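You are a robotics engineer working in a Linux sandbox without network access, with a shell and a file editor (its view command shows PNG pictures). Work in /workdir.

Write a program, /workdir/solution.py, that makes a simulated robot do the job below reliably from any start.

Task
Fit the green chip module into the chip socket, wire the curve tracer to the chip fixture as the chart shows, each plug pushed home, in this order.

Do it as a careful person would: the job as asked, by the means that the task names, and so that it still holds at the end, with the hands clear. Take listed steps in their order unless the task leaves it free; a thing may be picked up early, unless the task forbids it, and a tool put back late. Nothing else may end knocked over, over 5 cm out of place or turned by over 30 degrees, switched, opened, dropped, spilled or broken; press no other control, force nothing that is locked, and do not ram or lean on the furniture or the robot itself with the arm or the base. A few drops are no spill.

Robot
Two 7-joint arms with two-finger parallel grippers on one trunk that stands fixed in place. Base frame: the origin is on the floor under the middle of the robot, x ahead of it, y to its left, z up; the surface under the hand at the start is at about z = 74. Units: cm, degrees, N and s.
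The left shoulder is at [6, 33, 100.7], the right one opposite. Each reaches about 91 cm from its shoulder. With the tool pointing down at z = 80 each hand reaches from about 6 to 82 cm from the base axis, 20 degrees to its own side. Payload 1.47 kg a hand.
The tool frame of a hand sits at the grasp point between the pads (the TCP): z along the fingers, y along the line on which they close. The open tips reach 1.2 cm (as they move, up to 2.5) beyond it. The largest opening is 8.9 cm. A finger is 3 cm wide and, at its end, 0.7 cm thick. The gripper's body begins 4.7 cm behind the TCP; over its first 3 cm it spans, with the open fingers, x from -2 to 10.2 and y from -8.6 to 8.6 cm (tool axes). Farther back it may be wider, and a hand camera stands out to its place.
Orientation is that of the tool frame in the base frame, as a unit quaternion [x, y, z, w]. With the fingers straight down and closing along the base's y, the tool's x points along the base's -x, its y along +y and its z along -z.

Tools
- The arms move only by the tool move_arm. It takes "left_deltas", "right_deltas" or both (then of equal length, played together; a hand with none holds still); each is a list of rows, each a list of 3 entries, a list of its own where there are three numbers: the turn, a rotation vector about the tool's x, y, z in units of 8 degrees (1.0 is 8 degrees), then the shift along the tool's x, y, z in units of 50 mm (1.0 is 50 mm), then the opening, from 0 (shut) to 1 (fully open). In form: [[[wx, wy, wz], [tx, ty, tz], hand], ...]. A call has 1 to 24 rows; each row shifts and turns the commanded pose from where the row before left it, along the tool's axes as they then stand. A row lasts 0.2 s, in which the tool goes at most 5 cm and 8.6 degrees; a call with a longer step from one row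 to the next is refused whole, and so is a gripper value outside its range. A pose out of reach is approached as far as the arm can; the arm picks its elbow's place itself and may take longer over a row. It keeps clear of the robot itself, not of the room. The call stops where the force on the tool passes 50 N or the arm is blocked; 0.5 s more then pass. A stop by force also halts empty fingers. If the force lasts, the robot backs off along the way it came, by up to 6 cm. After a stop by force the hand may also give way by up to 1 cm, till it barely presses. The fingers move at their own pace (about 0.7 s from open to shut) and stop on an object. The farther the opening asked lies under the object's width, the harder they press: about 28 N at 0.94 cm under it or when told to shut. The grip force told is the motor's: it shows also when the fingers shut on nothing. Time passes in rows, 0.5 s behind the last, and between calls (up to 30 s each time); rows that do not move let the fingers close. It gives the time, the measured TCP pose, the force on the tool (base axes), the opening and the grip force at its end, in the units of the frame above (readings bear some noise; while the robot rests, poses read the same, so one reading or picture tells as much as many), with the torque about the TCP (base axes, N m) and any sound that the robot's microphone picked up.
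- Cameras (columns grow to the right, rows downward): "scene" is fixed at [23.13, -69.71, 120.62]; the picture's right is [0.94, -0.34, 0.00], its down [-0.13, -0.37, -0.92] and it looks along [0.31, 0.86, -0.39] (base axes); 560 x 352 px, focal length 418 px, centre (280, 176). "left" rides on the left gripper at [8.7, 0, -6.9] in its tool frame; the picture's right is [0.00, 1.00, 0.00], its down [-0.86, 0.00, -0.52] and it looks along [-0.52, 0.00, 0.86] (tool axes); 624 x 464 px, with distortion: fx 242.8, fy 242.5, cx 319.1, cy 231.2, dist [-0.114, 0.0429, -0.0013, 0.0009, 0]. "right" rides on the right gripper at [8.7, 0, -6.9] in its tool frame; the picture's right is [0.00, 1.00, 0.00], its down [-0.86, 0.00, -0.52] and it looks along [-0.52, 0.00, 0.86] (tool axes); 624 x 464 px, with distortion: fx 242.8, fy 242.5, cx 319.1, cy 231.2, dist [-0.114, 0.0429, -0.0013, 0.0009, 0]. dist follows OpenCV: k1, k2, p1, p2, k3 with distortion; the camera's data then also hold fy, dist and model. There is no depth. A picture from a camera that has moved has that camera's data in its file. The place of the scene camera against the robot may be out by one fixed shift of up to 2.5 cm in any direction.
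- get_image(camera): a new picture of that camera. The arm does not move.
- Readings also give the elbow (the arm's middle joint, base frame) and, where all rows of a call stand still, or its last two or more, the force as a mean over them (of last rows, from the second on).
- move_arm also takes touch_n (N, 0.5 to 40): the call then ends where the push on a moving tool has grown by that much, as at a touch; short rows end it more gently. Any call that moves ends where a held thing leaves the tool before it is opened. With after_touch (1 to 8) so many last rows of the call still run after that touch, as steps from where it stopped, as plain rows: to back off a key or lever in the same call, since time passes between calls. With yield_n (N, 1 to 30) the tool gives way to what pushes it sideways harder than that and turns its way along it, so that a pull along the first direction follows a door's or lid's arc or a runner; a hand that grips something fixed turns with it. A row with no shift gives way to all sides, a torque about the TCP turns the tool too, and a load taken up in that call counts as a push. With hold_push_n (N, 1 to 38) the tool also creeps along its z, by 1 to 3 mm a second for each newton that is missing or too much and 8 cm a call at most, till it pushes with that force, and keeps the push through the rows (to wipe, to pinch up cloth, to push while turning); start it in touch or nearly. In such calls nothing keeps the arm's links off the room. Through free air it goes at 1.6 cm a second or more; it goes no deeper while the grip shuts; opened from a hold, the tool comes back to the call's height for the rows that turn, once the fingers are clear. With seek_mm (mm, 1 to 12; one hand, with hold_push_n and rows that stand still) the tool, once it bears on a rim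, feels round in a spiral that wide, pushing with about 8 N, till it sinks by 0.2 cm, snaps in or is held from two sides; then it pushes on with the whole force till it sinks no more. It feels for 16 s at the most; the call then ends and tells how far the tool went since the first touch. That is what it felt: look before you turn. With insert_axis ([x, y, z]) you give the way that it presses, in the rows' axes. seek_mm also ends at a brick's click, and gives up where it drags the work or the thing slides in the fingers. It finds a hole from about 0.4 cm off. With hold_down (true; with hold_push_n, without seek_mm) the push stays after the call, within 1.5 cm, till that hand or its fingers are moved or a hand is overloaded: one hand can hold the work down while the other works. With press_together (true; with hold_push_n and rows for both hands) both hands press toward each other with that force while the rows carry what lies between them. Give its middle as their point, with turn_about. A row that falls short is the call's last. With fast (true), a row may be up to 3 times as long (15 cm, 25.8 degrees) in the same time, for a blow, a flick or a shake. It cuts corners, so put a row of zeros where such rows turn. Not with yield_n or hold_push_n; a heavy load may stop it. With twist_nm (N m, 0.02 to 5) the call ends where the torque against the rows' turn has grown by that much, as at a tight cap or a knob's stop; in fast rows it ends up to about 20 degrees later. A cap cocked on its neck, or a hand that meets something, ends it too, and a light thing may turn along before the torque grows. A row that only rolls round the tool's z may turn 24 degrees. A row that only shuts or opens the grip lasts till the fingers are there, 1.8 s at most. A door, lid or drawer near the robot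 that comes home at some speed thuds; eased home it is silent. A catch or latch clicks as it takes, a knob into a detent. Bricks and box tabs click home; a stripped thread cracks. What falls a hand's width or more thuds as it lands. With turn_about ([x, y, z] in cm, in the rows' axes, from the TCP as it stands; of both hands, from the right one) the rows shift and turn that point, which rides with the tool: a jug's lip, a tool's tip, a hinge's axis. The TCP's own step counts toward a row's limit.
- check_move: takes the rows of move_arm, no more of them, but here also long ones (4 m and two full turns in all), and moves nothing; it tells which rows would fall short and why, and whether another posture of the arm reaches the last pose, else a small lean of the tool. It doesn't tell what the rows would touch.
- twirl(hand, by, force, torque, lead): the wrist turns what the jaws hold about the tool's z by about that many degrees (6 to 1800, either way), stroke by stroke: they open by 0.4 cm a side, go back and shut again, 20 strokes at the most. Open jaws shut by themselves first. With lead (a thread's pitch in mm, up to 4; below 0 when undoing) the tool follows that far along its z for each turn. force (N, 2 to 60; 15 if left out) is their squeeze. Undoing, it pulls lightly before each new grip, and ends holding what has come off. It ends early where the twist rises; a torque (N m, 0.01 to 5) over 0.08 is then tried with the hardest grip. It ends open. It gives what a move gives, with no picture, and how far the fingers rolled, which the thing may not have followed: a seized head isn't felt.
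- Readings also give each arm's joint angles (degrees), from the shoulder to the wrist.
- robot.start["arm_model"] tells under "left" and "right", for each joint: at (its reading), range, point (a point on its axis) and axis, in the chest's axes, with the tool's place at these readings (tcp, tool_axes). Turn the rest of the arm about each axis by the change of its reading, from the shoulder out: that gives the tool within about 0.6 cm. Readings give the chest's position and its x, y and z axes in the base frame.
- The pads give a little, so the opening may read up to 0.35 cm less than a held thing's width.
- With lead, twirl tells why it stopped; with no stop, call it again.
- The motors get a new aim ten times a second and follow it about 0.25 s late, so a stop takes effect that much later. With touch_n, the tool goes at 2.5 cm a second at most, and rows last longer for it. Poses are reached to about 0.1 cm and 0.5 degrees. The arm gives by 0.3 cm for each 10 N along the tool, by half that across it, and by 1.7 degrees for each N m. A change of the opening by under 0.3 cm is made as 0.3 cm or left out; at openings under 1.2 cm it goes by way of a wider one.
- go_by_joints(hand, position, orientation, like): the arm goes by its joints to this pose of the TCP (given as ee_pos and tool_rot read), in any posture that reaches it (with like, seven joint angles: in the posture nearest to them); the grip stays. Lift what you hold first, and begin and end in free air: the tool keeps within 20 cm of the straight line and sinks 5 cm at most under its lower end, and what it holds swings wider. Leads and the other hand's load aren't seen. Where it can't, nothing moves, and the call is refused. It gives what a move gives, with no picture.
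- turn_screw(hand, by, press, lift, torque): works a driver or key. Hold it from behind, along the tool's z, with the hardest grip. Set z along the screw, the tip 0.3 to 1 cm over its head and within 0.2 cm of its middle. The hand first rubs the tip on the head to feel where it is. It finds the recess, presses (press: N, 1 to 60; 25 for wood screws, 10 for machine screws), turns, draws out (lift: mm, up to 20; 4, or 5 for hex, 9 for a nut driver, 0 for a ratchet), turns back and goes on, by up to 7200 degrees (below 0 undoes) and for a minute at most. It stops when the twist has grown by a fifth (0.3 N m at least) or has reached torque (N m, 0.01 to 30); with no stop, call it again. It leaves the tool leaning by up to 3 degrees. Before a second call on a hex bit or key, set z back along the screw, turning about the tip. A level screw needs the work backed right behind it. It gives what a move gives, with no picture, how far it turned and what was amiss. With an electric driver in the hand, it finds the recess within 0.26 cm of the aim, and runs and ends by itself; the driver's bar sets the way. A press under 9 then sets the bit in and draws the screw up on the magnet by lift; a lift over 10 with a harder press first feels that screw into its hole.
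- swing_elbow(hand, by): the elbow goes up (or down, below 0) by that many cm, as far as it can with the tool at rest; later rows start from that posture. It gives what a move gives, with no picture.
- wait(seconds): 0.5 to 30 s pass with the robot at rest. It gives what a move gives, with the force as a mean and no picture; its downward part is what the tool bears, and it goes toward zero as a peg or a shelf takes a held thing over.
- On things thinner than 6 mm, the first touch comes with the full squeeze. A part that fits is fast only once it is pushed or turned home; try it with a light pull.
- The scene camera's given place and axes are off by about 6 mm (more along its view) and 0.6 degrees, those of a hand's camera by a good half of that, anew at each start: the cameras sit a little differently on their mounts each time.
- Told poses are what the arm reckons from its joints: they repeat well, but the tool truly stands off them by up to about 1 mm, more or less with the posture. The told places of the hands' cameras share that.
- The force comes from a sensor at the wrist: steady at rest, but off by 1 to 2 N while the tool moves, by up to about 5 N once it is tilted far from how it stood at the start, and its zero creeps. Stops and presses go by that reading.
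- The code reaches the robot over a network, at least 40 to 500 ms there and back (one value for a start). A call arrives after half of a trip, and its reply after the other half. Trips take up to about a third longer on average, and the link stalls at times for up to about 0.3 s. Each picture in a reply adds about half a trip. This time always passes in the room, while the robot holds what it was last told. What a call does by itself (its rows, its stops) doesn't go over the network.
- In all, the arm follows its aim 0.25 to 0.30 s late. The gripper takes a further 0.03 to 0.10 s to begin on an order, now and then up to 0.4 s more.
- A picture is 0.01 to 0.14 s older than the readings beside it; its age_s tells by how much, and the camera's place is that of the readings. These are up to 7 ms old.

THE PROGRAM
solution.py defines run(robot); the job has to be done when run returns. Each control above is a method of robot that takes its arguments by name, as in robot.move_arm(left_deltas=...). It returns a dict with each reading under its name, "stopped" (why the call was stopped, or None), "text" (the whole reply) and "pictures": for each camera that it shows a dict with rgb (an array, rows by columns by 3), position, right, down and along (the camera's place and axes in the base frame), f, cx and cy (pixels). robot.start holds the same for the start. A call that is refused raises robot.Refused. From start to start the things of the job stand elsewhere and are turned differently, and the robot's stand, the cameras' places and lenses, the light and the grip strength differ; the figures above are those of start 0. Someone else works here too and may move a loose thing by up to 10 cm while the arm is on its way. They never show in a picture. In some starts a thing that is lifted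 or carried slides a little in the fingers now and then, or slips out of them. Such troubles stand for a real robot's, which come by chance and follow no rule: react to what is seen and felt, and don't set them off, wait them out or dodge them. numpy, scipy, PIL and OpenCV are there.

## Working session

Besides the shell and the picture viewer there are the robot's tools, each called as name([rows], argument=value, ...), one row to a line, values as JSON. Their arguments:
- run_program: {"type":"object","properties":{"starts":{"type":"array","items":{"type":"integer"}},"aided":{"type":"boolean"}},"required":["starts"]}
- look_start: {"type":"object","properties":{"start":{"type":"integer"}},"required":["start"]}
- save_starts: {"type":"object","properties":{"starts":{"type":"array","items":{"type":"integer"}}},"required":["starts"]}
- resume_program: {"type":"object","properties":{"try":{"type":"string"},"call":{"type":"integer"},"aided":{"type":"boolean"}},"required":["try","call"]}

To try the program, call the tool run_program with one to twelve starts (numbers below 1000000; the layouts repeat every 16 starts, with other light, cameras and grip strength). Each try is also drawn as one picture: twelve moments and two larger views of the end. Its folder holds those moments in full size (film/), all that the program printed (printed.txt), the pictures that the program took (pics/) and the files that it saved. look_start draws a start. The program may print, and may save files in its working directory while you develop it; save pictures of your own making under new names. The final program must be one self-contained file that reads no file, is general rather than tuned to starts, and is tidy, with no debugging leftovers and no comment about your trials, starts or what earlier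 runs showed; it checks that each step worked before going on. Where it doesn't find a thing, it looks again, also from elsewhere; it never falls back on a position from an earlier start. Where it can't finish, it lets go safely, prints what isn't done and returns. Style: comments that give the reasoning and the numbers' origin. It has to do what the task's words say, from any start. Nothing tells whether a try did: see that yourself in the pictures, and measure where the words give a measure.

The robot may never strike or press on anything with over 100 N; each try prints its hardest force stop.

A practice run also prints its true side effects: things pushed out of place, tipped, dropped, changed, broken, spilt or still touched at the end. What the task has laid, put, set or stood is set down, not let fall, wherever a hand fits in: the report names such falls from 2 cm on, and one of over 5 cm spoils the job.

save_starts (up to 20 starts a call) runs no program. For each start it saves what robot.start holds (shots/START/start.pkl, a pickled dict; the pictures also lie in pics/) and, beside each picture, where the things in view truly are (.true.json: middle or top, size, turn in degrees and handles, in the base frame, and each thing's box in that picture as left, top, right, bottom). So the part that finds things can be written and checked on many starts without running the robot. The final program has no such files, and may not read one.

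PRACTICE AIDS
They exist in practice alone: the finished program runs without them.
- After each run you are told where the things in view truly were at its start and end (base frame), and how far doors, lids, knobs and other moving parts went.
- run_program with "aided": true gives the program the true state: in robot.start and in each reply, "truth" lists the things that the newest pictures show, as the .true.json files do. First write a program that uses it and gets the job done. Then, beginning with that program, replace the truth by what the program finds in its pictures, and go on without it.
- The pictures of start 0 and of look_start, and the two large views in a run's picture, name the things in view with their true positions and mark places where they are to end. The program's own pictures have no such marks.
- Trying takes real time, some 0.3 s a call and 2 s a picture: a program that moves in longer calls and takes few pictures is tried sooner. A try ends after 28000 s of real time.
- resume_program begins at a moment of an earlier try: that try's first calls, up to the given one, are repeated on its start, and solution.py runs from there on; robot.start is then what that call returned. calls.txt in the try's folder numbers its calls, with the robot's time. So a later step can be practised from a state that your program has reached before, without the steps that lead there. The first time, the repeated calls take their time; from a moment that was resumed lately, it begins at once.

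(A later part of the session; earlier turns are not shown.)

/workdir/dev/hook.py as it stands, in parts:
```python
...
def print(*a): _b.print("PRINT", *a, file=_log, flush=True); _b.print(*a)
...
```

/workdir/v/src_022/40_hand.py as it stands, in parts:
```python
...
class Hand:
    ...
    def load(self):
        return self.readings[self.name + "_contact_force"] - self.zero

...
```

```bash
cd /workdir && W=260 ./sm 032 107 | head -90; wc -l runs/032_start107/log.txt; ls runs/032_start107 | head -5; ls runs/032_start107 | wc -l
```

```text
== 107
PRINT Chart: red to jack 2, yellow to jack 3, green to jack 8, blue to jack 6, black to jack 5;chip pressed 1.80 [-1.7 -0.6 22.]
next black
   carried True [0. 0.1 -0.4] 1.24;sighted True [65.21 18.44 0.01];touch at 0.48;home True depth 1.65 [-5.9 1.2 1.]
next blue
   carried True [0.5 0.5 0.3] 1.24;sighted True [65.25 18.45 0.08];touch at 0.47;home True depth 1.67 [-10.8 -0.7 -0.7]
next green
   carried True [0.1 0.3 0.] 1.24;sighted True [65.24 18.45 0.03];touch at 0.51;home True depth 1.59 [-9.9 0.1 1.]
next red
   carried True [0.2 -0.1 -0.1] 1.24;sighted True [65.25 18.48 0.08];touch at 0.51;home True depth 1.58 [-8.8 -0.6 0.2]
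next yellow
   carried True [0.1 -0.2 -0.3] 1.24;sighted True [65.23 18.45 0.08];touch at 0.46;home True depth 1.66 [-7.6 0.9 -0.9]
next red;lay yellow [-10.73 -4.87 0.]
next red;lay green [-16.57 -9.65 0.]
next red;lay red [-13.09 1.02 0.];lay red [-18.98 2.91 0.]
   carried True [0.5 -0.5 0.4] 1.24;sighted True [63.92 -11.25 3.09];touch at 0.50;home True depth 1.63 [-7.3 0.3 -0.1]
next yellow;lay green [-18.32 -2.26 0.]
next yellow
   carried True [0. 0.1 -0.3] 1.24;sighted True [63.92 -11.25 3.05];touch at 0.47;home True depth 1.65 [-7.9 -0.5 0.9]
next green;lay black [-14.05 -18.01 0.]
next green
   carried True [0.1 0.2 0.1] 1.24;sighted True [63.92 -11.27 3.06];touch at 0.50;home True depth 1.62 [-5.7 -0.7 -0.4]
next blue
   carried True [-0.1 -0.2 -0.2] 1.24;sighted True [63.91 -11.24 3.07];touch at 0.51;sliding 0.94 [-3.4 -1.7 -0.4];held down [7.81 6.01 10.73] [102.63 -51.98 -1.44] [-1.5 0.2 28.8];home False depth 1.02 [0.3 -0.6 -0.2];lay blue [-18.25 -15.13 0.];find again ch
   carried True [0. -0.6 0.4] 1.24;sighted True [63.94 -11.23 3.07];touch at 0.47;sliding 1.19 [-2.8 -1.6 -1.6];held down [7.84 6.07 10.7] [103.14 -51.99 -1.19] [-2. 1.3 29.1];home False depth 1.20 [-2.7 -2.1 0.8];lay blue [-21.87 -13.09 0.];find again chip fi
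   carried True [0.5 0.3 0.] 1.2;sighted True [63.95 -11.24 3.06];touch at 0.52;sliding 1.19 [-3.3 -1.6 -0.7];held down [7.8 6.06 10.69] [102.99 -51.94 -1.08] [-1.6 1.1 29.1];home False depth 1.19 [-4.4 -0.9 1.8];lay blue [-18.5 -14.99 0.];find again chip fixt
   carried True [-0.4 -0.3 0.2] 1.24;sighted True [63.93 -11.24 3.05];touch at 0.52;sliding 1.21 [-4.4 -0.6 -0.7];held down [7.77 6.07 10.7] [103.03 -52.44 -1.28] [-0.4 0.5 28.6];home False depth 1.22 [-3.5 -2. -1.8];lay blue [-22.13 -12.89 0.];find again chip
   carried True [-0.1 -0.7 0.] 1.24;sighted True [63.95 -11.24 3.09];touch at 0.56;sliding 1.15 [-3.5 -1.8 -2.];held down [7.88 6.06 10.69] [102.95 -51.84 -1.2] [-1.7 0.7 28.8];home False depth 1.16 [-3.3 0. 0.7];lay blue [-18.87 -14.88 0.];find again chip fix
   carried True [0.7 -0.1 0.1] 1.24;sighted True [63.95 -11.24 3.07];touch at 0.46;sliding 1.08 [-0.9 -2.3 -2.3];held down [7.85 6.12 10.71] [103.09 -51.73 -1.51] [-1.8 1.7 29.];home False depth 1.10 [-1.9 -3.1 -0.9];lay blue [-22.4 -12.91 0.];find again chip 
   carried True [-0.2 0.3 -0.3] 1.24;sighted True [63.94 -11.24 3.07];touch at 0.42;sliding 1.06 [-2.4 -1.3 -0.9];held down [7.76 6.06 10.7] [102.66 -52.06 -1.5] [-2.4 1.5 29.5];home False depth 1.08 [-3.3 -0.5 0.6];lay blue [-19.02 -13.59 0.];find again chip 
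   carried True [0. 0.2 0.] 1.24;sighted True [63.96 -11.22 3.02];touch at 0.48;sliding 1.00 [-2.6 -1.2 -0.8];held down [7.8 6. 10.69] [102.81 -52.07 -1.25] [-1.6 1.6 29.1];home False depth 1.04 [-0.1 -0.2 0.2];lay blue [-22.75 -12.85 0.];find again chip fixtu
   carried True [0.4 -0.4 0.2] 1.24;sighted True [63.97 -11.21 3.08];touch at 0.53;sliding 1.22 [-2.5 -1. -2.9];held down [7.86 6.06 10.68] [102.76 -52.12 -1.35] [-1.1 0.6 28.6];home False depth 1.22 [-3.3 -2.6 -1.5];lay blue [-19.34 -13.74 0.];find again chip
   carried True [0. 0. -0.2] 1.2;sighted True [63.96 -11.21 3.09];touch at 0.50;sliding 0.90 [-2.2 -1.3 -2.4];held down [7.76 6.03 10.68] [102.77 -52.13 -1.17] [-1. 0.4 29.];home False depth 0.90 [0.1 -0.1 0.9];lay blue [-22.89 -11.7 0.];find again chip fixtur
PRINT Trouble: the blue plug would not go into the chip fixture
next black
   carried True [0.1 0.2 0.5] 1.24;sighted True [63.92 -11.22 3.1];touch at 0.47;home True depth 1.68 [-10.8 -1.9 -0.2]
next blue
   carried True [-0.1 -0. -0.1] 1.24;sighted True [63.95 -11.25 3.05];touch at 0.48;sliding 1.20 [-4.3 -1.4 -0.1];held down [7.77 5.95 10.69] [102.88 -52.23 -1.38] [-1.4 1. 28.4];home False depth 1.22 [-1.6 -2.9 -2.2];lay blue [-19.34 -11.16 0.];find again chi
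   carried True [-0.2 -0.1 0.1] 1.24;sighted True [63.96 -11.22 3.08];touch at 0.31;sliding 1.16 [-3.1 -1.8 -1.7];held down [7.77 6.06 10.7] [102.84 -51.95 -1.15] [-1.2 1. 28.7];home False depth 1.17 [-3.9 -2.2 0.8];lay blue [-23.02 -10.41 0.];find again chip 
   carried True [0. -0.1 -0.4] 1.2;sighted True [63.98 -11.23 3.12];touch at 0.43;sliding 0.96 [-1.5 -1.7 -2.1];held down [7.84 6.06 10.7] [102.84 -51.79 -1.35] [-1.6 0.8 29.6];home False depth 0.97 [-0.7 -0.6 0.1];lay blue [-18.23 -10.04 0.];find again chip f
   carried True [-0.5 -0.1 -0.1] 1.24;sighted True [63.98 -11.22 3.07];touch at 0.39;sliding 1.07 [-6.2 -1.7 1.];held down [7.88 6.1 10.7] [102.98 -51.62 -1.48] [-1.4 1. 28.9];home False depth 1.08 [-0.3 -0.5 -0.4];lay blue [-21.9 -9.27 0.];find again chip fix
   carried True [-0.3 0. -0.3] 1.24;sighted True [63.96 -11.24 3.1];touch at 0.50;sliding 0.99 [-0.5 -2.6 -3.3];held down [7.77 6.06 10.7] [103.06 -52.16 -1.39] [0.9 -0.7 28.2];home False depth 1.04 [-1.2 -3.3 -0.8];lay blue [-18.43 -8.87 0.];find again chip f
   carried True [0.3 -0.3 0.] 1.24;sighted True [63.96 -11.22 3.1];touch at 0.50;sliding 0.99 [-0.6 -1.5 -3.];held down [7.85 6.07 10.71] [103.06 -51.8 -1.43] [-2.7 1.4 29.9];home False depth 1.09 [-2.2 -3.4 -0.9];lay blue [-22.09 -8.32 0.];find again chip fix
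   carried True [0.3 0. -0.2] 1.24;sighted True [63.98 -11.19 3.07];touch at 0.50;sliding 1.08 [-2.2 -1.2 -2.1];held down [7.81 6.07 10.7] [103.03 -52.08 -1.32] [-2. 0.8 29.3];home False depth 1.11 [-4.3 -3.4 0.3];lay blue [-18.6 -8.08 0.];find again chip fixt
   carried True [0.1 -0.2 0.3] 1.24;sighted True [63.97 -11.23 3.09];touch at 0.45;sliding 1.18 [-4.6 -1.2 -0.5];held down [7.9 6.06 10.69] [102.7 -52.31 -1.18] [-1. 0.4 28.4];home False depth 1.19 [-5.3 -0.9 1.7];lay blue [-22.38 -7.43 0.];find again chip fix
   carried True [0.4 -0.2 0.1] 1.24;sighted True [63.98 -11.22 3.07];touch at 0.48;sliding 1.07 [-3. -1.7 -1.4];held down [7.83 6.06 10.7] [102.88 -52.03 -1.22] [-2.3 0.9 29.];home False depth 1.08 [-4.3 -3. -0.1];lay blue [-18.9 -7.13 0.];find again chip fixt
   carried True [-0.1 0.2 0.] 1.24;sighted True [64. -11.23 3.08];touch at 0.52;sliding 1.10 [-3.2 -1.6 -1.3];held down [7.87 6.12 10.7] [102.62 -52.12 -1.42] [-1. 0.8 28.4];home False depth 1.12 [-3.9 -2.1 1.4];lay blue [-21.66 -11.38 0.];find again chip fixt
PRINT Trouble: the blue plug would not go into the chip fixture
next blue
   carried True [0.1 -0.1 0.] 1.24;sighted True [63.99 -11.22 3.07];touch at 0.37;sliding 1.04 [-3.9 -1.2 -0.1];held down [7.84 6.12 10.7] [102.77 -52.01 -1.73] [-0.2 0.5 29.3];home False depth 1.05 [-3.6 -1.9 1.3];lay blue [-18.06 -10.85 0.];find again chip f
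   carried True [0.2 -0.2 0.1] 1.24;sighted True [64.01 -11.2 3.12];touch at 0.47;sliding 1.02 [-4.3 -1. -1.4];held down [7.82 5.99 10.7] [102.84 -51.99 -1.51] [-0.7 0.3 28.1];home False depth 1.03 [-0.5 -0.8 0.3];lay blue [-21.79 -11.32 0.];find again chip fi
   carried True [0.2 0. 0.3] 1.2;sighted True [63.99 -11.21 3.1];touch at 0.32;sliding 1.12 [-1.4 -1.2 -2.6];held down [7.86 6.13 10.69] [103.24 -51.73 -1.44] [-1.5 0.8 29.];home False depth 1.14 [-2.5 -2.9 -1.7];lay blue [-18.19 -10.93 0.];find again chip fix
   carried True [0. 0.3 0.1] 1.24;sighted True [63.98 -11.21 3.09];touch at 0.47;sliding 1.10 [-0.9 -1.4 -2.3];held down [7.85 6.05 10.7] [103.31 -52.05 -1.37] [-0.2 0.2 29.5];home False depth 1.11 [-2.7 -3.2 0.3];lay blue [-21.92 -10.18 0.];find again chip fi
   carried True [0.4 0. -0.3] 1.24;sighted True [63.98 -11.2 3.11];touch at 0.53;sliding 1.18 [-4.7 -1.4 -0.9];held down [7.89 6.1 10.7] [103.42 -51.86 -1.61] [-0.7 0.3 28.2];home False depth 1.19 [-3.9 -1.2 1.1];lay blue [-18.32 -9.74 0.];find again chip fixt
   carried True [0.3 -0.1 -0.1] 1.24;sighted True [64.04 -11.22 3.11];touch at 0.43;sliding 0.92 [-4. -2.2 0.3];held down [7.76 5.99 10.7] [102.95 -51.9 -1.38] [-0.6 0. 28.5];home False depth 0.94 [-4.7 -3.3 1.3];lay blue [-22.17 -8.87 0.];find again chip fixt
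   carried True [0.2 -0.2 0.] 1.24;sighted True [64.02 -11.2 3.12];touch at 0.43;sliding 1.18 [-4.2 -1.7 -0.6];held down [7.84 6.05 10.7] [103.09 -51.73 -1.51] [-1.3 1. 28.6];home False depth 1.18 [-3.5 -0.2 1.4];lay blue [-18.58 -8.67 0.];find again chip fixt
   carried True [0.1 -0.4 -0.1] 1.24;sighted True [63.98 -11.2 3.09];touch at 0.50;sliding 1.09 [-2.4 -1.4 -0.2];held down [7.73 6.14 10.7] [102.73 -51.67 -1.33] [-1.7 0.8 29.5];home False depth 1.10 [-3.7 -1.7 1.5];lay blue [-22.23 -7.91 0.];find again chip f
   carried True [-0.4 0.3 0.1] 1.2;sighted True [64.02 -11.21 3.12];touch at 0.45;sliding 1.06 [-3.1 -2. -1.5];held down [7.85 6.13 10.7] [103.03 -51.88 -1.16] [-1.1 0.9 28.5];home False depth 1.07 [-3.8 -0.4 1.1];lay blue [-18.73 -7.42 0.];find again chip fix
   carried True [0. 0.1 0.1] 1.24;sighted True [64.03 -11.2 3.13];touch at 0.47;sliding 0.95 [-2.4 -2. -1.3];held down [7.8 6.04 10.72] [102.84 -51.95 -1.15] [-2.6 1.6 29.7];home False depth 0.96 [-2.8 -3. -0.4];lay blue [-21.67 -12.68 0.];find again chip fixt
PRINT Trouble: the blue plug would not go into the chip fixture
PRINT Not done: the blue lead into the chip fixture;

2652 runs/032_start107/log.txt
calls.txt
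film
film.png
log.txt
p001.pkl
210
```

```bash
cd /workdir && cat src/45_insertion.py; cat src/40_hand.py
```

```text
# ---------------------------------------------------------------- pushing a plug home
GRIP_BACK = 0.6  # the TCP behind the barrel's middle: the pads then stop 0.6 short of the panel
GRIP_ABOVE = 2.05  # and above its axis: the fingertips then reach 0.4 past it
PIN_TIP = 3.0  # the pin's tip ahead of the barrel's middle
PIN = 1.5
PLUG_OPENING = 2.2  # the open fingers still fit between plugs in neighbouring jacks
MOST_LEAN = 20.0  # rolled any farther round a plug, the gripper's body meets the box's top


class Insertion:
    """A held plug on its way into a jack. Depths are those of the pin's tip past the panel.

    Only the snap tells that it is home: a box may slide away under less than the plug needs.
    The hand is upright, or leans outward round the plug's axis to gain reach.
    """

    def __init__(self, hand, box, index, below=GRIP_ABOVE):
        self.hand, self.jack, self.yaw, self.ahead = hand, box.jack(index), box.yaw, heading(box.yaw)
        self.tip = np.array([-GRIP_BACK - PIN_TIP, 0, below])
        self.lean = hand.lean(self.jack + below * UP)
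        self.snaps = hand.link.snaps

    def pose(self, tip, lean):
        angles = (self.yaw, 0, -self.hand.side * lean)
        return (tip - tool(*angles) @ self.tip, *angles)

    def pose_at(self, depth):
        return self.pose(self.jack + depth * self.ahead, self.lean)

    def shift_to(self, depth):
        return self.jack + depth * self.ahead - self.hand.position - self.hand.axes @ self.tip

    @property
    def depth(self):
        return -self.shift_to(0) @ self.ahead

    @property
    def push(self):
        return -self.hand.load @ self.ahead

    @property
    def home(self):
        return self.hand.link.snaps > self.snaps

    def enter(self):
        """Brings the pin into the mouth of the jack, by feel if need be. True if it is in."""
        ready, *angles = self.pose_at(-2.4)
        if not (self.hand.move((ready + 5 * UP, *angles), speed=2) and self.hand.move((ready,), touch=TUG)):
            return False
        # Short steps, all forward, take up the joints' play and leave the aim within a millimetre.
        for stand_off in (-1.4, -0.6):
            self.hand.shift(self.shift_to(stand_off))
        self.hand.tare()
        note("aim error", self.shift_to(self.depth))
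        self.hand.shift(self.shift_to(0.55), speed=0.2, touch=4)
        note("touch at %.2f" % self.depth, self.shift_to(self.depth), self.hand.load)
        self.feel(0.3, lambda: self.depth > 0.7 or self.push > 5)
        touched = self.depth
        if touched < 0.35 and not self.home:
            self.hand.hold(4, hold_push_n=8, seek_mm=5, insert_axis=[-1, 0, 0])
            note("seek to %.2f" % self.depth, self.shift_to(self.depth))
        return self.home or self.depth > min(0.35, touched + 0.2)

    def feel(self, step, enough):
        """Goes in, or out, by steps until the plug snaps home or it is `enough()`."""
        for _ in range(16):
            if self.home or enough() or not self.hand.feel_along(step * self.ahead):
                return

    def twist(self, push, lean):
        """Rolls the plug round its own axis to this lean, and brings the load toward this push."""
        hand = self.hand
        tip = hand.position + hand.axes @ self.tip
        start = np.r_[tip, -hand.side * hand.angles[2]]
        end = np.r_[tip + np.clip((hand.load + push * self.ahead) / 25, -0.3, 0.3), lean]
        return hand.move(*[self.pose(step[:3], step[3]) for step in np.linspace(start, end, 5)[1:]])

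    def work_in(self, pushes, deepest, least_lean):
        """Twists to and fro under a growing push. That turns the friction, up to 35 N in a
        straight push, sideways, and the pin creeps home under some 10 N."""
        leans = (min(least_lean + 20, MOST_LEAN), least_lean)
        for push, lean in zip(pushes, cycle(leans)):
            if self.home or self.depth > deepest or not self.twist(push, lean):
                return

    def holds(self):
        """Whether the jack keeps the plug. One that follows a light pull is drawn back."""
        self.feel(-0.4, lambda: self.depth < -0.3 or self.push < -5)
        if self.home or self.depth >= -0.3:
            return True
        self.hand.shift(min(-2.4 - self.depth, 0) * self.ahead)
        return False

    def ease(self):
        """Takes the load off, rather by too little than too much: a plug may pull out at 5 N."""
        self.hand.shift(self.hand.load / HARD)

    def let_go(self):
        self.hand.grip(PLUG_OPENING)


# ---------------------------------------------------------------- a hand
FULL_OPENING = 8.89
# Two postures for a heading of 0. With the elbow out the last joint has room on the arm's own
# side; with the elbow forward the first joint has room to reach across.
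ELBOW_OUT = [86.0, -51.0, -59.0, 138.5, -43.0, 78.0, -129.0]
ELBOW_FORWARD = [30.0, 15.0, 0.0, 105.0, 0.0, 65.0, -150.0]
SOFT, HARD = 20.0, 35.0  # N for each cm of push asked: the arm's stiffness lies between these
TUG = 6.0  # N: more than a lead drags with, less than moves a box


class Stuck(Exception):
    """A step could not be done."""


class Link:
    """The way to the robot. It keeps the latest readings and counts the snaps that were heard."""

    def __init__(self, robot):
        self.robot, self.readings, self.snaps = robot, dict(robot.start), 0

    def ask(self, control, **arguments):
        reply = getattr(self.robot, control)(**arguments)
        self.snaps += "snap" in reply["text"].partition("heard:")[2]
        return reply

    def do(self, control, **arguments):
        self.readings.update(self.ask(control, **arguments))


def finger_reach(opening):
    """How far the tips stand beyond the TCP; they swing back as they open."""
    return float(np.interp(opening, [2.6, 4.0, 6.0, FULL_OPENING], [2.48, 2.39, 2.08, 1.2]))


def gripper_points(opening):
    """Points on the gripper's outline in the tool frame, measured on side views of it."""
    tip, pad = finger_reach(opening), opening / 2
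    knuckle = np.array([5.2 + 0.42 * opening, -3.65 - 0.3 * opening])
    points = [(x, pad + y, z) for x in (-1.5, 0, 1.5)
              for y, z in ((0, tip), (0.7, tip), (1.35, tip - 1), (1.35, -1))]
    points += [(x, y, z) for x in (-0.8, 0.8) for y, z in np.linspace([pad + 1.35, -1.2], knuckle, 6)]
    points += [(x, y, -4.7) for x in (-2.3, 2.6) for y in (0, 2.6, 5.2)]  # the body
    points += [(-3.1, 5.2, -9), (3.3, 5.2, -9), (-5.7, 1.8, -7.8)]
    points += [(7.0, 2.2, -7.7), (9.6, 2.2, -6.0), (10.8, 2.2, -8.0)]  # the camera
    points = np.array(points)
    return np.r_[points, points * [1, -1, 1]]


class Hand:
    """One arm with its gripper and camera. A pose is (position, yaw, pitch, roll), see tool()."""

    def __init__(self, link, name):
        self.link, self.readings, self.name = link, link.readings, name
        self.side = 1 if name == "left" else -1
        self.shoulder = np.array([6.0, 33.0 * self.side, 100.7])
        self.opening = min(self.width, FULL_OPENING)
        self.zero = np.zeros(3)  # what the force sensor reads while nothing touches
        self.mount = np.zeros(6)
        self.fingers = None  # where the shut fingers are in the picture

    @property
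    def position(self):
        return np.array(self.readings[self.name + "_ee_pos"], float)

    @property
    def axes(self):
        return Rotation.from_quat(self.readings[self.name + "_tool_rot"]).as_matrix()

    @property
    def load(self):
        return self.readings[self.name + "_contact_force"] - self.zero

    def tare(self):
        self.zero = self.zero + self.load

    @property
    def width(self):
        return self.readings[self.name + "_gripper_width"]

    @property
    def last_joint(self):
        return self.readings[self.name + "_joint angles"][6]

    @property
    def angles(self):
        """Yaw, pitch and roll. The last joint reads about -150 at a yaw of 0, and counts turns."""
        yaw, roll, pitch = Rotation.from_matrix(self.axes @ DOWN).as_euler("ZXY", degrees=True)
        return np.array([self.side * wrap(self.side * yaw, self.last_joint + 150 - 180), -pitch, roll])

    def lean(self, position):
        """How many degrees the hand has to lean toward its shoulder to get to a place with room to
        spare. Upright it reaches 73 cm at z = 80, less higher up, and a degree adds 0.4 cm."""
        stretch = np.hypot(*(position - self.shoulder)[:2]) + 0.25 * (position[2] - 80)
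        return float(np.clip(3 * (stretch - 70), 0, 20))

    def path(self, poses, speed=4.5, swing=7.0):
        """(position, angles) from here through the poses, at most `speed` cm and `swing` degrees
        apart. A pose without angles keeps those before it. Turns keep off the last joint's stop."""
        path = [np.r_[self.position, self.angles]]
        for position, *angles in poses:
            if angles:
                angles = [self.side * wrap(self.side * angles[0], -50), *angles[1:], 0, 0][:3]
            goal = np.r_[position, angles or path[-1][3:]]
            change = goal - path[-1]
            count = np.ceil(max(np.linalg.norm(change[:3]) / speed, np.linalg.norm(change[3:]) / swing, 1))
            path += list(np.linspace(path[-1], goal, int(count) + 1)[1:])
        return [(pose[:3], pose[3:]) for pose in path]

    def rows(self, poses, *steps):
        path = [(position, tool(*angles)) for position, angles in self.path(poses, *steps)]
        return [[(Rotation.from_matrix(axes.T @ next_axes).as_rotvec(degrees=True) / 8).tolist(),
                 (axes.T @ (there - here) / 5).tolist(), self.opening / FULL_OPENING]
                for (here, axes), (there, next_axes) in zip(path, path[1:])]

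    def reaches(self, *poses):
        rows = self.rows(poses, 40, 40)[:24]
        return "fall short" not in self.link.ask("check_move", **{self.name + "_deltas": rows})["text"]

    def play(self, rows, **options):
        """Runs rows, 24 to a call. False if the robot stopped them."""
        for first in range(0, len(rows), 24):
            self.link.do("move_arm", **{self.name + "_deltas": rows[first:first + 24]}, **options)
            if self.readings["stopped"]:
                return False
        return True

    def move(self, *poses, speed=4.5, touch=None):
        """Goes through the poses, stopping at a push of `touch` newtons. True if it arrived."""
        options = {} if touch is None else {"touch_n": touch}
        return (self.play(self.rows(poses, speed), **options)
                and "out of reach" not in self.readings["text"])

    def shift(self, by, speed=4.5, touch=None):
        """Moves by this much without turning. It adds to whatever the arm is pushing with."""
        return self.move((self.position + by,), speed=speed, touch=touch)

    def press(self, load):
        """From a touch, pushes on until the tool bears about this load."""
        for _ in range(10):
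            lacking = load - self.load
            size = np.linalg.norm(lacking)
            if size < 4 or not self.shift(-lacking * min(1 / HARD, 0.6 / size), speed=0.3):
                break

    def feel_along(self, step):
        """A step that also gives way to the sideways load. The arm yields askew to a push, by half
        as much across it as along it, which would soon wedge a pin in its hole."""
        sideways = self.load - step * (self.load @ step) / (step @ step)
        return self.shift(step + np.clip(sideways / SOFT, -0.3, 0.3), speed=0.2)

    def hold(self, rows=1, **options):
        return self.play([[[0, 0, 0], [0, 0, 0], self.opening / FULL_OPENING]] * rows, **options)

    def grip(self, opening):
        self.opening = opening
        self.hold()

    def unwind(self, position, *angles, like=ELBOW_OUT):
        """Goes to a pose in free air by the joints, into a chosen posture. True if it could."""
        try:
            self.link.do("go_by_joints", hand=self.name, position=[float(v) for v in position], like=like,
                         orientation=Rotation.from_matrix(tool(*angles)).as_quat().tolist())
        except self.link.robot.Refused:
            return False
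        return True

    def look(self):
        view = View(self.link.ask("get_image", camera=self.name)["pictures"][self.name], self.mount)
        if self.fingers is not None:
            self.mask(view)
        return view

    def mask(self, view):
        # At the fingers a centimetre is 22 pixels; below row 385 come the knuckles and the body.
        wider = np.ones((7, 7 + 2 * round(12 * self.width)), np.uint8)
        view.clear = 1 - cv2.dilate(self.fingers, wider).astype(np.float32)
        view.clear[385:] = 0
```

```bash
cd /workdir && grep -n "next blue" runs/032_start107/log.txt | head; n=$(grep -n "next blue" runs/032_start107/log.txt | sed -n 2p | cut -d: -f1); W=200 ./lg 032 107 $n $((n+150))
```

```text
104:  # next blue {'blue': [], 'green': [], 'yellow': ['red'], 'red': []}
561:  # next blue {'blue': [], 'black': []}
1293:  # next blue {'blue': []}
1971:  # next blue {'blue': []}
  # next blue {'blue': [], 'black': []}
434 PIC 70 right lookout/search/seek_plug/connect
435 check every row is in reach
436 [826/3263] R travel/hover/pick_plug 13  [43.08, -24.2, 86.93] F [0.6, -0.6, 0.5] w 2.2 j [-61, -28, 73, -105]  
437 PIC 71 right hover/pick_plug/connect
  # blue wide [ 43.03 -24.22 272.  ] near [([ 42.94, -24.29, 271.5 ])]
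  # grasp {'cost': (0.0), 'position': ([ 42.92, -23.69,  76.65]), 'angles': ((271.5), 0, 0), 'opening': 2.2, 'widths': (1.0, 1.35), 'square': True, 'along': 0.6, 'twist': 0.0}
438 [828/3266] R travel/take/pick_plug 1  [42.9, -23.66, 87.09] F [0.6, -0.4, 0.5] w 2.2 j [-60, -29, 72, -104]  
439 [833/3270] R take/pick_plug 2 {'touch_n': 6.0} [42.85, -23.67, 79.0] F [0.7, -0.6, 0.6] w 2.2 j [-83, -23, 100, -106]  
440 [834/3272] R take/pick_plug 1  [42.95, -23.7, 78.28] F [0.7, -0.5, 0.4] w 2.2 j [-86, -24, 104, -107]  
441 [836/3275] R take/pick_plug 5 {'touch_n': 4} [42.92, -23.71, 76.58] F [0.5, -0.6, 0.4] w 2.2 j [-92, -25, 111, -110]  
  # take [ 42.92 -23.69  76.65] ((271.5), 0, 0) short 0.07
442 [837/3277] R grip/take/pick_plug 1  [42.9, -23.72, 76.59] F [0.3, -0.6, 0.6] w 1.24 j [-92, -25, 111, -110]  
443 [850/3338] R connect 17 {'touch_n': 6.0} [56.43, -10.14, 86.46] F [0.6, -0.5, 0.3] w 1.24 j [-116, -30, 134, -176]  
  # carried True [-0.1 -0.2 -0.2] 1.24
  # before sighting [ 63.94 -11.3    3.07]
444 PIC 72 right sight/connect
  # sighted True [ 63.91 -11.24   3.07]
445 [852/3349] R enter/insert/connect 4  [58.17, -16.54, 85.29] F [0.4, -0.5, 0.3] w 1.24 j [-136, -25, 151, -175]  
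446 [855/3363] R enter/insert/connect 2 {'touch_n': 6.0} [58.17, -16.51, 80.2] F [0.5, -0.4, 0.2] w 1.2 j [-142, -29, 158, -175]  
447 [856/3366] R enter/insert 1  [59.2, -16.42, 80.16] F [0.5, -0.5, 0.0] w 1.2 j [-142, -31, 158, -176]  
448 [857/3371] R enter/insert 1  [59.98, -16.43, 80.16] F [0.4, -0.1, 0.2] w 1.2 j [-144, -32, 159, -175]  
  # aim error [-0.    0.05  0.02]
449 [859/3384] R enter/insert 6 {'touch_n': 4} [61.08, -16.29, 80.16] F [-1.5, -1.5, 1.7] w 1.2 j [-145, -34, 159, -176]  
  # touch at 0.51 [ 0.   -0.03  0.02] [-1.9 -1.4  1.5]
450 [861/3388] R feel_along/feel 2  [61.24, -16.29, 80.18] F [-4.8, -2.1, 1.9] w 1.2 j [-145, -34, 159, -176]  
451 [862/3395] R twist/work_in/push_home 4  [61.3, -16.47, 80.19] F [-2.6, -1.6, 0.0] w 1.2 j [-161, -32, 175, -176]  
452 [864/3404] R twist/work_in/push_home 4  [61.32, -15.95, 80.17] F [-4.7, -2.2, 0.6] w 1.2 j [-144, -36, 161, -164]  
453 [866/3414] R twist/work_in/push_home 4  [61.53, -16.47, 80.16] F [-3.0, -1.8, -0.2] w 1.2 j [-161, -32, 175, -176]  right hand out of reach, approached as far as the arm can: row 4 (row 4: joint 3
  # sliding 0.9405216656527026 [-3.4 -1.7 -0.4]
454 [867/3418] R twist/push_home/insert 4  [61.54, -16.46, 80.17] F [0.0, -1.7, -3.9] w 1.2 j [-161, -32, 175, -176]  right hand out of reach, approached as far as the arm can: row 1 (row 1: joint 3, 
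455 [868/3421] L travel/helping 3  [54.19, 26.47, 99.52] F [-0.1, -0.6, -0.3] w 2.2 j [-36, 3, 44, -170]  
456 [870/3428] L unwind/helping/push_home/insert 0  [54.21, 26.43, 99.48] F [-0.3, -0.3, -0.2] w 2.2 j [8, 2, -1, -172]  
457 check every row is in reach
458 [877/3441] L helping/push_home 24  [67.6, 2.07, 92.8] F [0.5, -0.3, 0.0] w 0.0 j [16, 32, 1, -103]  
459 [878/3445] L helping/push_home 4  [71.42, -4.88, 86.16] F [0.1, -0.5, -0.2] w 0.0 j [19, 49, 4, -100]  
460 [881/3451] L helping 6 {'touch_n': 4} [71.48, -4.91, 84.74] F [0.0, -0.6, 0.6] w 0.0 j [19, 51, 5, -101] STOP 
461 [882/3455] L press/push_home 2  [71.45, -4.9, 84.73] F [-3.0, 1.8, 7.1] w 0.0 j [19, 51, 5, -101]  
462 [884/3457] L press/push_home 2  [71.44, -4.88, 84.73] F [-4.5, 1.8, 13.1] w 0.0 j [19, 51, 6, -102]  
463 [885/3461] L press/push_home 2  [71.43, -4.86, 84.74] F [-2.8, 1.2, 17.9] w 0.0 j [18, 51, 6, -103]  
464 [886/3464] L press/push_home 2  [71.43, -4.85, 84.74] F [-2.9, 1.5, 21.8] w 0.0 j [18, 51, 6, -104]  
465 [888/3467] L press/push_home 2  [71.42, -4.84, 84.74] F [-2.5, 0.8, 24.8] w 0.0 j [18, 51, 6, -104]  
466 [889/3469] L press/push_home 1  [71.41, -4.84, 84.74] F [-3.9, 1.8, 26.9] w 0.0 j [18, 51, 6, -104]  
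467 [890/3471] L press/push_home 1  [71.4, -4.83, 84.73] F [-0.1, 0.0, 26.6] w 0.0 j [18, 51, 7, -105]  
468 [891/3474] L press/push_home 1  [71.39, -4.82, 84.73] F [-1.4, -0.3, 28.6] w 0.0 j [18, 51, 7, -105]  
  # held down [ 7.81  6.01 10.73] [102.63 -51.98  -1.44] [-1.5  0.2 28.8]
469 [892/3476] R twist/work_in/push_home 4  [61.54, -16.45, 80.18] F [2.9, -0.8, -1.0] w 1.2 j [-161, -32, 175, -176]  right hand out of reach, approached as far as the arm can: row 1 (row 1: joint 3,
470 [893/3479] R ease/push_home 1  [61.54, -16.45, 80.18] F [-1.3, -2.3, 0.7] w 1.2 j [-161, -32, 175, -175]  
471 [899/3494] L helping/push_home 24  [53.91, 26.1, 98.05] F [0.2, -0.3, -0.2] w 0.0 j [3, 12, 4, -150]  
472 [901/3498] L helping/push_home 4  [53.92, 26.13, 98.04] F [0.3, -0.4, -0.4] w 0.0 j [3, 4, 6, -170]  
473 [904/3505] L unwind/helping/push_home/insert 0  [54.22, 26.44, 99.48] F [0.1, -0.5, -0.2] w 0.0 j [111, -37, -84, -144]  
  # home False depth 1.02 [ 0.3 -0.6 -0.2] [ 0.   -0.05 -0.01]
474 [905/3507] R ease/push_home 1  [61.61, -16.44, 80.19] F [0.3, -1.1, 0.5] w 1.2 j [-161, -32, 175, -176]  
475 [907/3514] R feel_along/feel 3  [61.42, -16.45, 80.19] F [4.1, -0.3, -1.1] w 1.2 j [-160, -31, 175, -176]  
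476 [908/3522] R feel_along/feel 3  [60.86, -16.54, 80.18] F [0.3, -0.4, 0.4] w 1.2 j [-160, -31, 175, -176]  
477 [910/3531] R feel_along/feel 3  [60.44, -16.6, 80.11] F [0.3, -0.5, 0.3] w 1.2 j [-160, -30, 175, -176]  
478 [912/3540] R feel_along/feel 3  [60.1, -16.67, 80.15] F [0.5, -0.5, 0.5] w 1.2 j [-160, -29, 175, -176]  
479 [913/3544] R holds/insert 1  [58.15, -16.78, 80.08] F [0.3, -0.7, 0.4] w 1.2 j [-159, -26, 174, -176]  
  # lay blue [-18.25 -15.13   0.  ] beyond 16.049999999999997
480 [920/3580] R set_down/lay_plug/connect 15 {'touch_n': 6.0} [46.5, -26.67, 80.13] F [0.4, -0.6, 0.2] w 1.24 j [-122, -9, 132, -90]  
481 [921/3586] R set_down/lay_plug 1  [46.51, -26.66, 77.77] F [0.3, -0.6, 0.5] w 1.24 j [-127, -13, 138, -94]  
482 [923/3592] R set_down/lay_plug 4 {'touch_n': 3} [46.52, -26.67, 76.63] F [-0.6, -0.2, 3.0] w 1.2 j [-128, -16, 140, -97]  
483 [924/3595] R grip/set_down/lay_plug 1  [46.53, -26.66, 76.52] F [0.3, -0.7, 1.7] w 2.2 j [-128, -16, 140, -97]  
484 [929/3600] R travel/find_again/connect 17  [43.9, -12.25, 95.98] F [0.8, -0.3, 0.7] w 2.2 j [-113, 26, 148, -101]  
485 PIC 73 right find_again/connect
  # find again chip fixture [-0.   -0.04  0.04]
486 [932/3604] R travel/lookout/search 6  [53.3, -19.97, 99.39] F [0.2, -0.5, 0.5] w 2.2 j [-98, -8, 110, -171]  
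487 PIC 74 right lookout/search/seek_plug/connect
488 check every row is in reach
489 [938/3610] R travel/hover/pick_plug 13  [46.59, -27.08, 87.09] F [0.1, -0.6, 0.4] w 2.2 j [-105, 8, 114, -75]  
490 PIC 75 right hover/pick_plug/connect
  # blue wide [ 46.51 -27.18 270.5 ] near [([ 46.4 , -27.26, 270.5 ])]
  # grasp {'cost': (0.0), 'position': ([ 46.39, -26.66,  76.65]), 'angles': ((270.5), 0, 0), 'opening': 2.2, 'widths': (1.0, 1.35), 'square': True, 'along': 0.6, 'twist': 0.0}
491 [939/3613] R travel/take/pick_plug 1  [46.44, -26.66, 86.96] F [0.2, -0.4, 0.6] w 2.2 j [-105, 8, 114, -73]  
492 [944/3616] R take/pick_plug 2 {'touch_n': 6.0} [46.32, -26.72, 79.04] F [0.2, -0.5, 0.7] w 2.2 j [-110, -15, 121, -99]  
493 [945/3618] R take/pick_plug 1  [46.39, -26.61, 78.31] F [0.2, -0.6, 0.6] w 2.2 j [-112, -16, 123, -100]  
494 [947/3620] R take/pick_plug 5 {'touch_n': 4} [46.42, -26.64, 76.7] F [0.2, -0.4, 0.5] w 2.2 j [-115, -20, 127, -104]  
  # take [ 46.39 -26.66  76.65] ((270.5), 0, 0) short 0.06
495 [948/3625] R grip/take/pick_plug 1  [46.4, -26.67, 76.67] F [0.3, -0.5, 0.7] w 1.2 j [-115, -20, 127, -104]  
496 [960/3683] R connect 17 {'touch_n': 6.0} [56.42, -10.07, 86.6] F [0.4, -0.7, 0.6] w 1.24 j [-118, -29, 136, -175]  
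  # carried True [ 0.  -0.6  0.4] 1.24
  # before sighting [ 63.91 -11.28   3.11]
497 PIC 76 right sight/connect
  # sighted True [ 63.94 -11.23   3.07]
498 [963/3697] R enter/insert/connect 4  [58.24, -16.63, 85.29] F [0.3, -0.8, 0.3] w 1.2 j [-138, -24, 152, -175]  
499 [966/3706] R enter/insert/connect 2 {'touch_n': 6.0} [58.2, -16.46, 80.19] F [0.3, -0.5, 0.5] w 1.2 j [-142, -29, 157, -176]  
500 [967/3709] R enter/insert 1  [59.18, -16.39, 80.31] F [0.4, -0.5, 0.4] w 1.2 j [-144, -30, 160, -175]  
501 [968/3713] R enter/insert 1  [60.06, -16.44, 80.24] F [0.0, -0.5, 0.5] w 1.2 j [-145, -32, 160, -176]  
  # aim error [-0.    0.04  0.02]
502 [970/3722] R enter/insert 6 {'touch_n': 4} [61.07, -16.33, 80.2] F [-0.4, -0.8, 0.0] w 1.2 j [-145, -33, 160, -176]  
  # touch at 0.47 [ 0.   -0.01  0.06] [-0.4 -0.3 -0.5]
503 [972/3726] R feel_along/feel 2  [61.24, -16.33, 80.18] F [-4.5, -0.9, 1.5] w 1.2 j [-147, -33, 162, -175]  
504 [973/3730] R feel_along/feel 2  [61.54, -16.3, 80.21] F [-3.6, -0.5, 0.1] w 1.2 j [-148, -34, 162, -175]  
505 [975/3735] R twist/work_in/push_home 4  [61.68, -16.45, 80.18] F [-0.8, -1.0, -2.0] w 1.2 j [-161, -32, 175, -175]  
506 [976/3741] R twist/work_in/push_home 4  [61.73, -15.92, 80.16] F [-7.3, -3.5, 2.0] w 1.2 j [-144, -36, 161, -164]  
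507 [978/3748] R twist/work_in/push_home 4  [61.81, -16.43, 80.19] F [-2.8, -2.1, -1.1] w 1.2 j [-161, -32, 175, -175]  right hand out of reach, approached as far as the arm can: row 4 (row 4: joint 3
  # sliding 1.196395782738436 [-2.8 -1.6 -1.6]
508 [979/3750] R twist/push_home/insert 4  [61.82, -16.44, 80.2] F [-3.0, -2.1, -1.2] w 1.2 j [-161, -32, 175, -175]  right hand out of reach, approached as far as the arm can: row 1 (row 1: joint 3, 
509 [980/3752] L travel/helping 1  [54.18, 26.45, 99.48] F [0.0, -0.7, -0.1] w 0.0 j [111, -38, -84, -144]  
510 [984/3758] L unwind/helping/push_home/insert 0  [54.22, 26.39, 99.45] F [0.0, -0.6, 0.2] w 0.0 j [22, 2, -14, -173]  
511 check every row is in reach
512 [990/3771] L helping/push_home 24  [67.67, 2.09, 92.83] F [-0.1, -0.9, -0.1] w 0.0 j [24, 32, -10, -104]  
513 [992/3775] L helping/push_home 4  [71.52, -4.91, 86.13] F [0.5, -0.7, -0.4] w 0.0 j [26, 50, -6, -101]  
514 [994/3780] L helping 6 {'touch_n': 4} [71.52, -4.83, 84.73] F [0.2, -0.7, 0.5] w 0.0 j [27, 51, -8, -103] STOP 
515 [996/3783] L press/push_home 3  [71.52, -4.82, 84.72] F [-1.2, 0.0, 6.6] w 0.0 j [27, 51, -7, -104]  
516 [997/3785] L press/push_home 2  [71.52, -4.81, 84.72] F [-5.1, 2.3, 13.3] w 0.0 j [26, 51, -7, -104]  
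517 [998/3788] L press/push_home 2  [71.5, -4.8, 84.72] F [-3.6, 1.7, 18.0] w 0.0 j [26, 51, -7, -105]  
518 [1000/3790] L press/push_home 2  [71.49, -4.79, 84.71] F [-3.7, 1.1, 21.8] w 0.0 j [26, 51, -6, -106]  
519 [1001/3792] L press/push_home 2  [71.48, -4.78, 84.71] F [-3.2, 1.0, 24.4] w 0.0 j [26, 51, -6, -106]  
520 [1002/3794] L press/push_home 1  [71.45, -4.76, 84.7] F [-1.9, 0.3, 26.4] w 0.0 j [26, 51, -6, -107]  
521 [1003/3796] L press/push_home 1  [71.44, -4.76, 84.7] F [-0.1, -0.4, 26.2] w 0.0 j [26, 51, -6, -107]  
522 [1004/3798] L press/push_home 1  [71.44, -4.75, 84.7] F [-1.5, 0.6, 28.7] w 0.0 j [26, 51, -6, -107]  
  # held down [ 7.84  6.07 10.7 ] [103.14 -51.99  -1.19] [-2.   1.3 29.1]
523 [1005/3800] R twist/work_in/push_home 4  [61.82, -16.44, 80.2] F [2.8, -0.5, -1.0] w 1.2 j [-161, -32, 175, -176]  right hand out of reach, approached as far as the arm can: row 1 (row 1: joint 3,
524 [1007/3802] R ease/push_home 1  [61.82, -16.43, 80.2] F [-1.4, -2.0, 0.5] w 1.2 j [-161, -32, 175, -175]  
525 [1012/3812] L helping/push_home 24  [54.12, 26.28, 98.0] F [0.2, -0.3, -0.2] w 0.0 j [17, 13, -12, -153]  
526 [1014/3815] L helping/push_home 4  [54.11, 26.24, 98.0] F [0.0, -0.7, 0.1] w 0.0 j [18, 4, -10, -172]  
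527 [1017/3820] L unwind/helping/push_home/insert 0  [54.22, 26.4, 99.42] F [0.2, -0.8, 0.0] w 0.0 j [111, -37, -85, -144]  
  # home False depth 1.20 [-2.7 -2.1  0.8] [ 0.   -0.04  0.07]
528 [1018/3822] R ease/push_home 1  [61.82, -16.43, 80.2] F [0.3, -1.1, 0.1] w 1.2 j [-161, -32, 175, -176]  
529 [1020/3827] R feel_along/feel 3  [61.62, -16.45, 80.18] F [4.2, -0.2, -1.2] w 1.2 j [-160, -32, 175, -176]  
530 [1021/3833] R feel_along/feel 3  [61.12, -16.47, 80.18] F [0.6, -0.7, 2.1] w 1.2 j [-160, -31, 175, -176]  
531 [1023/3838] R feel_along/feel 3  [60.67, -16.5, 80.13] F [0.3, -0.6, 0.5] w 1.2 j [-160, -30, 175, -176]  
532 [1024/3843] R feel_along/feel 3  [60.29, -16.52, 80.19] F [0.3, -0.5, 0.4] w 1.2 j [-160, -30, 174, -176]  
533 [1025/3847] R holds/insert 1  [58.2, -16.71, 80.16] F [0.3, -0.3, 0.6] w 1.2 j [-159, -26, 174, -176]  
  # lay blue [-21.87 -13.09   0.  ] beyond 16.049999999999997
534 [1034/3882] R set_down/lay_plug/connect 15 {'touch_n': 6.0} [42.78, -24.83, 80.17] F [0.3, -0.3, 0.5] w 1.24 j [-119, -1, 132, -78]  
535 [1035/3886] R set_down/lay_plug 1  [42.77, -24.78, 77.94] F [0.3, -0.3, 0.7] w 1.2 j [-124, -6, 137, -84]  
536 [1036/3892] R set_down/lay_plug 4 {'touch_n': 3} [42.77, -24.77, 76.61] F [-0.4, -0.5, 2.8] w 1.2 j [-124, -9, 139, -88]  
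537 [1038/3895] R grip/set_down/lay_plug 1  [42.78, -24.75, 76.53] F [0.5, -0.5, 1.7] w 2.2 j [-124, -10, 139, -88]  
538 [1042/3898] R travel/find_again/connect 17  [43.96, -12.32, 95.94] F [0.9, -0.2, 0.5] w 2.2 j [-116, 25, 151, -102]  
539 PIC 77 right find_again/connect
  # find again chip fixture [-0.02 -0.04  0.09]
540 [1046/3903] R travel/lookout/search 6  [53.38, -19.93, 99.44] F [0.5, -0.3, 0.7] w 2.2 j [-102, -7, 114, -170]  
541 PIC 78 right lookout/search/seek_plug/connect
542 check every row is in reach
543 [1050/3908] R travel/hover/pick_plug 13  [42.68, -25.33, 86.95] F [0.5, -0.5, 0.7] w 2.2 j [-114, 16, 126, -64]  
544 PIC 79 right hover/pick_plug/connect
  # blue wide [ 42.75 -25.27 269.5 ] near [([ 42.69, -25.37, 270.  ])]
  # grasp {'cost': (0.0), 'position': ([ 42.69, -24.77,  76.65]), 'angles': ((270.0), 0, 0), 'opening': 2.2, 'widths': (1.0, 1.35), 'square': True, 'along': 0.6, 'twist': 0.0}
545 [1052/3911] R travel/take/pick_plug 1  [42.74, -24.71, 87.05] F [0.4, 0.1, 0.6] w 2.2 j [-115, 15, 128, -64]  
546 [1056/3915] R take/pick_plug 2 {'touch_n': 6.0} [42.68, -24.74, 79.07] F [0.5, -0.3, 0.6] w 2.2 j [-107, -5, 120, -84]  
547 [1058/3916] R take/pick_plug 1  [42.69, -24.77, 78.26] F [0.5, -0.5, 0.6] w 2.2 j [-108, -8, 122, -87]  
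548 [1060/3918] R take/pick_plug 5 {'touch_n': 4} [42.67, -24.8, 76.6] F [0.6, -0.4, 0.6] w 2.2 j [-111, -12, 127, -93]  
  # take [ 42.69 -24.77  76.65] ((270.0), 0, 0) short 0.06
549 [1061/3920] R grip/take/pick_plug 1  [42.68, -24.79, 76.6] F [0.6, -0.4, 0.5] w 1.2 j [-111, -12, 127, -93]  
550 [1074/3972] R connect 17 {'touch_n': 6.0} [56.36, -10.18, 86.5] F [0.5, -0.2, 0.5] w 1.2 j [-118, -29, 137, -174]  
  # carried True [0.5 0.3 0. ] 1.2
  # before sighting [ 63.92 -11.27   3.16]
551 PIC 80 right sight/connect
  # sighted True [ 63.95 -11.24   3.06]
```

```bash
cd /workdir && for d in runs/03[0-2]_start* runs/02[0-9]_start*; do n=$(grep -c "out of reach" $d/log.txt 2>/dev/null); l=$(grep -c "# limber" $d/log.txt 2>/dev/null); m=$(grep -E "enter/|twist/" $d/log.txt 2>/dev/null| grep -c -E "j \[.*-17[3-9]\]"); echo -n "$(basename $d):$n/$l/$m  "; done; echo; python3 - <<'E'
import pickle,glob
st=pickle.load(open(glob.glob('/workdir/shots/*/start.pkl')[0],'rb'))
for h in ('left','right'):
    m=st['arm_model'][h]
    print(h, type(m), list(m) if isinstance(m,dict) else len(m))
    js=m['joints'] if isinstance(m,dict) and 'joints' in m else m
    print(js if not isinstance(js,list) else [j.get('range') for j in js])
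E
cat dev/hook.py | head -70
```

```text
030_start78:0/0/0  031_start65:0/0/4  032_start100:0/0/13  032_start102:0/0/4  032_start103:0/0/11  032_start104:0/0/17  032_start107:90/0/295  032_start108:0/0/0  032_start109:0/0/0  032_start110:0/0/6  032_start96:0/0/0  032_start97:0/0/40  032_start98:0/2/0  032_start99:0/0/7  020_start65:0/0/0  021_start73:0/0/0  022_start65:2/2/40  022_start66:5/2/0  022_start67:6/0/21  022_start69:0/0/0  022_start73:0/0/18  022_start74:10/0/0  022_start78:22/8/0  022_start79:1/4/8  023_start65:0/0/0  024_start65:0/0/0  025_start65:0/0/0  026_start65:0/0/0  027_start78:0/0/0  028_start78:0/0/0  029_start78:0/0/0  
left <class 'dict'> ['at', 'range', 'point', 'axis', 'slides', 'tcp', 'tool_axes']
{'at': [52.17, -7.89, -21.99, 113.22, -3.05, 74.1, -148.82], 'range': [[-175.0, 175.0], [-116.0, 118.0], [-175.0, 175.0], [-3.0, 181.0], [-175.0, 175.0], [-95.0, 178.0], [-175.0, 175.0]], 'point': [[6.0, 33.0, 0.0], [6.0, 33.0, 0.0], [3.53, 36.18, 29.02], [8.04, 33.57, 29.69], [38.24, 15.76, 27.76], [38.24, 15.76, 27.76], [44.75, 11.82, 18.07]], 'axis': [[0.0, 0.0, -1.0], [0.7898, 0.6133, 0.0], [0.0842, -0.1084, -0.9905], [0.5049, 0.8616, -0.0514], [-0.8226, 0.4984, 0.2736], [0.5181, 0.8553, -0.0002], [-0.0002, 0.0004, 1.0]], 'slides': [False, False, False, False, False, False, False], 'tcp': [44.75, 11.81, 3.09], 'tool_axes': [[-1.0, 0.0005, -0.0002], [0.0005, 1.0, -0.0004], [0.0002, -0.0004, -1.0]]}
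right <class 'dict'> ['at', 'range', 'point', 'axis', 'slides', 'tcp', 'tool_axes']
{'at': [87.9, -44.56, -47.47, 110.83, -31.77, 100.98, -136.59], 'range': [[-175.0, 175.0], [-116.0, 118.0], [-175.0, 175.0], [-3.0, 181.0], [-175.0, 175.0], [-95.0, 178.0], [-175.0, 175.0]], 'point': [[6.0, -33.0, 0.0], [6.0, -33.0, 0.0], [5.25, -53.55, 20.88], [9.21, -51.16, 23.37], [35.55, -31.9, 36.34], [35.55, -31.9, 36.34], [41.07, -26.68, 26.64]], 'axis': [[0.0, 0.0, 1.0], [-0.9993, 0.0366, 0.0], [-0.0257, -0.7012, 0.7125], [-0.6564, 0.5494, 0.5171], [0.7138, 0.6741, 0.1899], [-0.6866, 0.7271, 0.0001], [-0.0005, -0.0003, -1.0]], 'slides': [False, False, False, False, False, False, False], 'tcp': [41.06, -26.69, 11.66], 'tool_axes': [[-1.0, 0.001, 0.0005], [0.001, 1.0, -0.0003], [-0.0005, -0.0003, -1.0]]}


# ======================================================================== DEV ONLY
import builtins as _b, pickle as _pk, time as _tm, traceback as _tb, inspect as _ins
_log = open("log.txt", "w")
np.set_printoptions(precision=2, suppress=True, linewidth=200)
def note(*a): _b.print("  #", *a, file=_log, flush=True)
def print(*a): _b.print("PRINT", *a, file=_log, flush=True); _b.print(*a)
class _Proxy:
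    def __init__(s, r): s._r = r; s.start = r.start; s.Refused = r.Refused; s.n = 0; s.k = 0; s.truth = r.start.get("truth"); s.t0 = _tm.time()
    def _who(s):
        return "/".join(f.function for f in _ins.stack(0)[2:9] if f.function not in ("play", "move", "call", "run", "_real_run", "<module>", "_run_code", "_run_module_as_main", "wire", "wire_box", "hold", "shift", "look", "ask", "do", "__enter__", "__exit__"))[:46]
    def __getattr__(s, name):
        def call(**kw):
            s.k += 1
            try: r = getattr(s._r, name)(**kw)
            except s.Refused as e:
                note("REFUSED", name, e); raise
            if name == "get_image":
                s.n += 1; s.truth = r.get("truth"); cam = kw["camera"]; p = dict(r["pictures"][cam])
                p["png"] = cv2.imencode(".png", p.pop("rgb")[..., ::-1])[1]
                job = globals().get("_job")
                st = None if job is None else dict(boxes=[(b.pose, dict(b.plugged)) for b in job.boxes], hands={h.name: (h.mount.copy(), h.width, h.position, h.axes, None if h.fingers is None else np.packbits(h.fingers)) for h in job.hands})
                _pk.dump(dict(pic=p, cam=cam, truth=s.truth, state=st), open(f"p{s.n:03d}.pkl", "wb"))
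                _b.print(f"{s.k} PIC {s.n} {cam} {s._who()}", file=_log, flush=True)
            elif name == "check_move":
                _b.print(s.k, "check", r["text"][:160].replace("\n", " "), file=_log, flush=True)
            else:
                h = kw.get("hand") or ("left" if "left_deltas" in kw else "right")
                o = {k: v for k, v in kw.items() if k not in ("left_deltas", "right_deltas", "hand", "like", "position", "orientation")}
                ex = [l for l in r["text"].split("\n") if l and not l.startswith(("left_", "right_", "chest", "time_s"))]
                ex = " | ".join(l[:150] for l in ex if "as much as was asked" not in l and "joints allow a turn" not in l)
                _b.print(s.k, f"[{r['time_s']:.0f}/{_tm.time()-s.t0:.0f}]", h[0].upper(), s._who(), len(kw.get(h + "_deltas", [])), o or "", r[h + "_ee_pos"], "F", r[h + "_contact_force"], "w", r[h + "_gripper_width"], "j", [round(r[h + "_joint angles"][i]) for i in (0, 1, 2, 6)], "STOP" if r["stopped"] else "", ex, file=_log, flush=True)
            return r
        return call
_init = Job.__init__
def _init2(self, robot):
    global _job
    _init(self, robot); _job = self
Job.__init__ = _init2
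_real_run = run
def run(robot):
    try: (globals().get("experiment") or _real_run)(_Proxy(robot))
    except Exception:
        _tb.print_exc(file=_log); _log.flush(); raise

def true_socket(job):
    px = job.left.link.robot
    if not globals().get("WATCH"): return ""
    job.left.look()
    return [t.get("top") or t.get("middle") for t in (px.truth or []) if "chip" in t["name"]]
```

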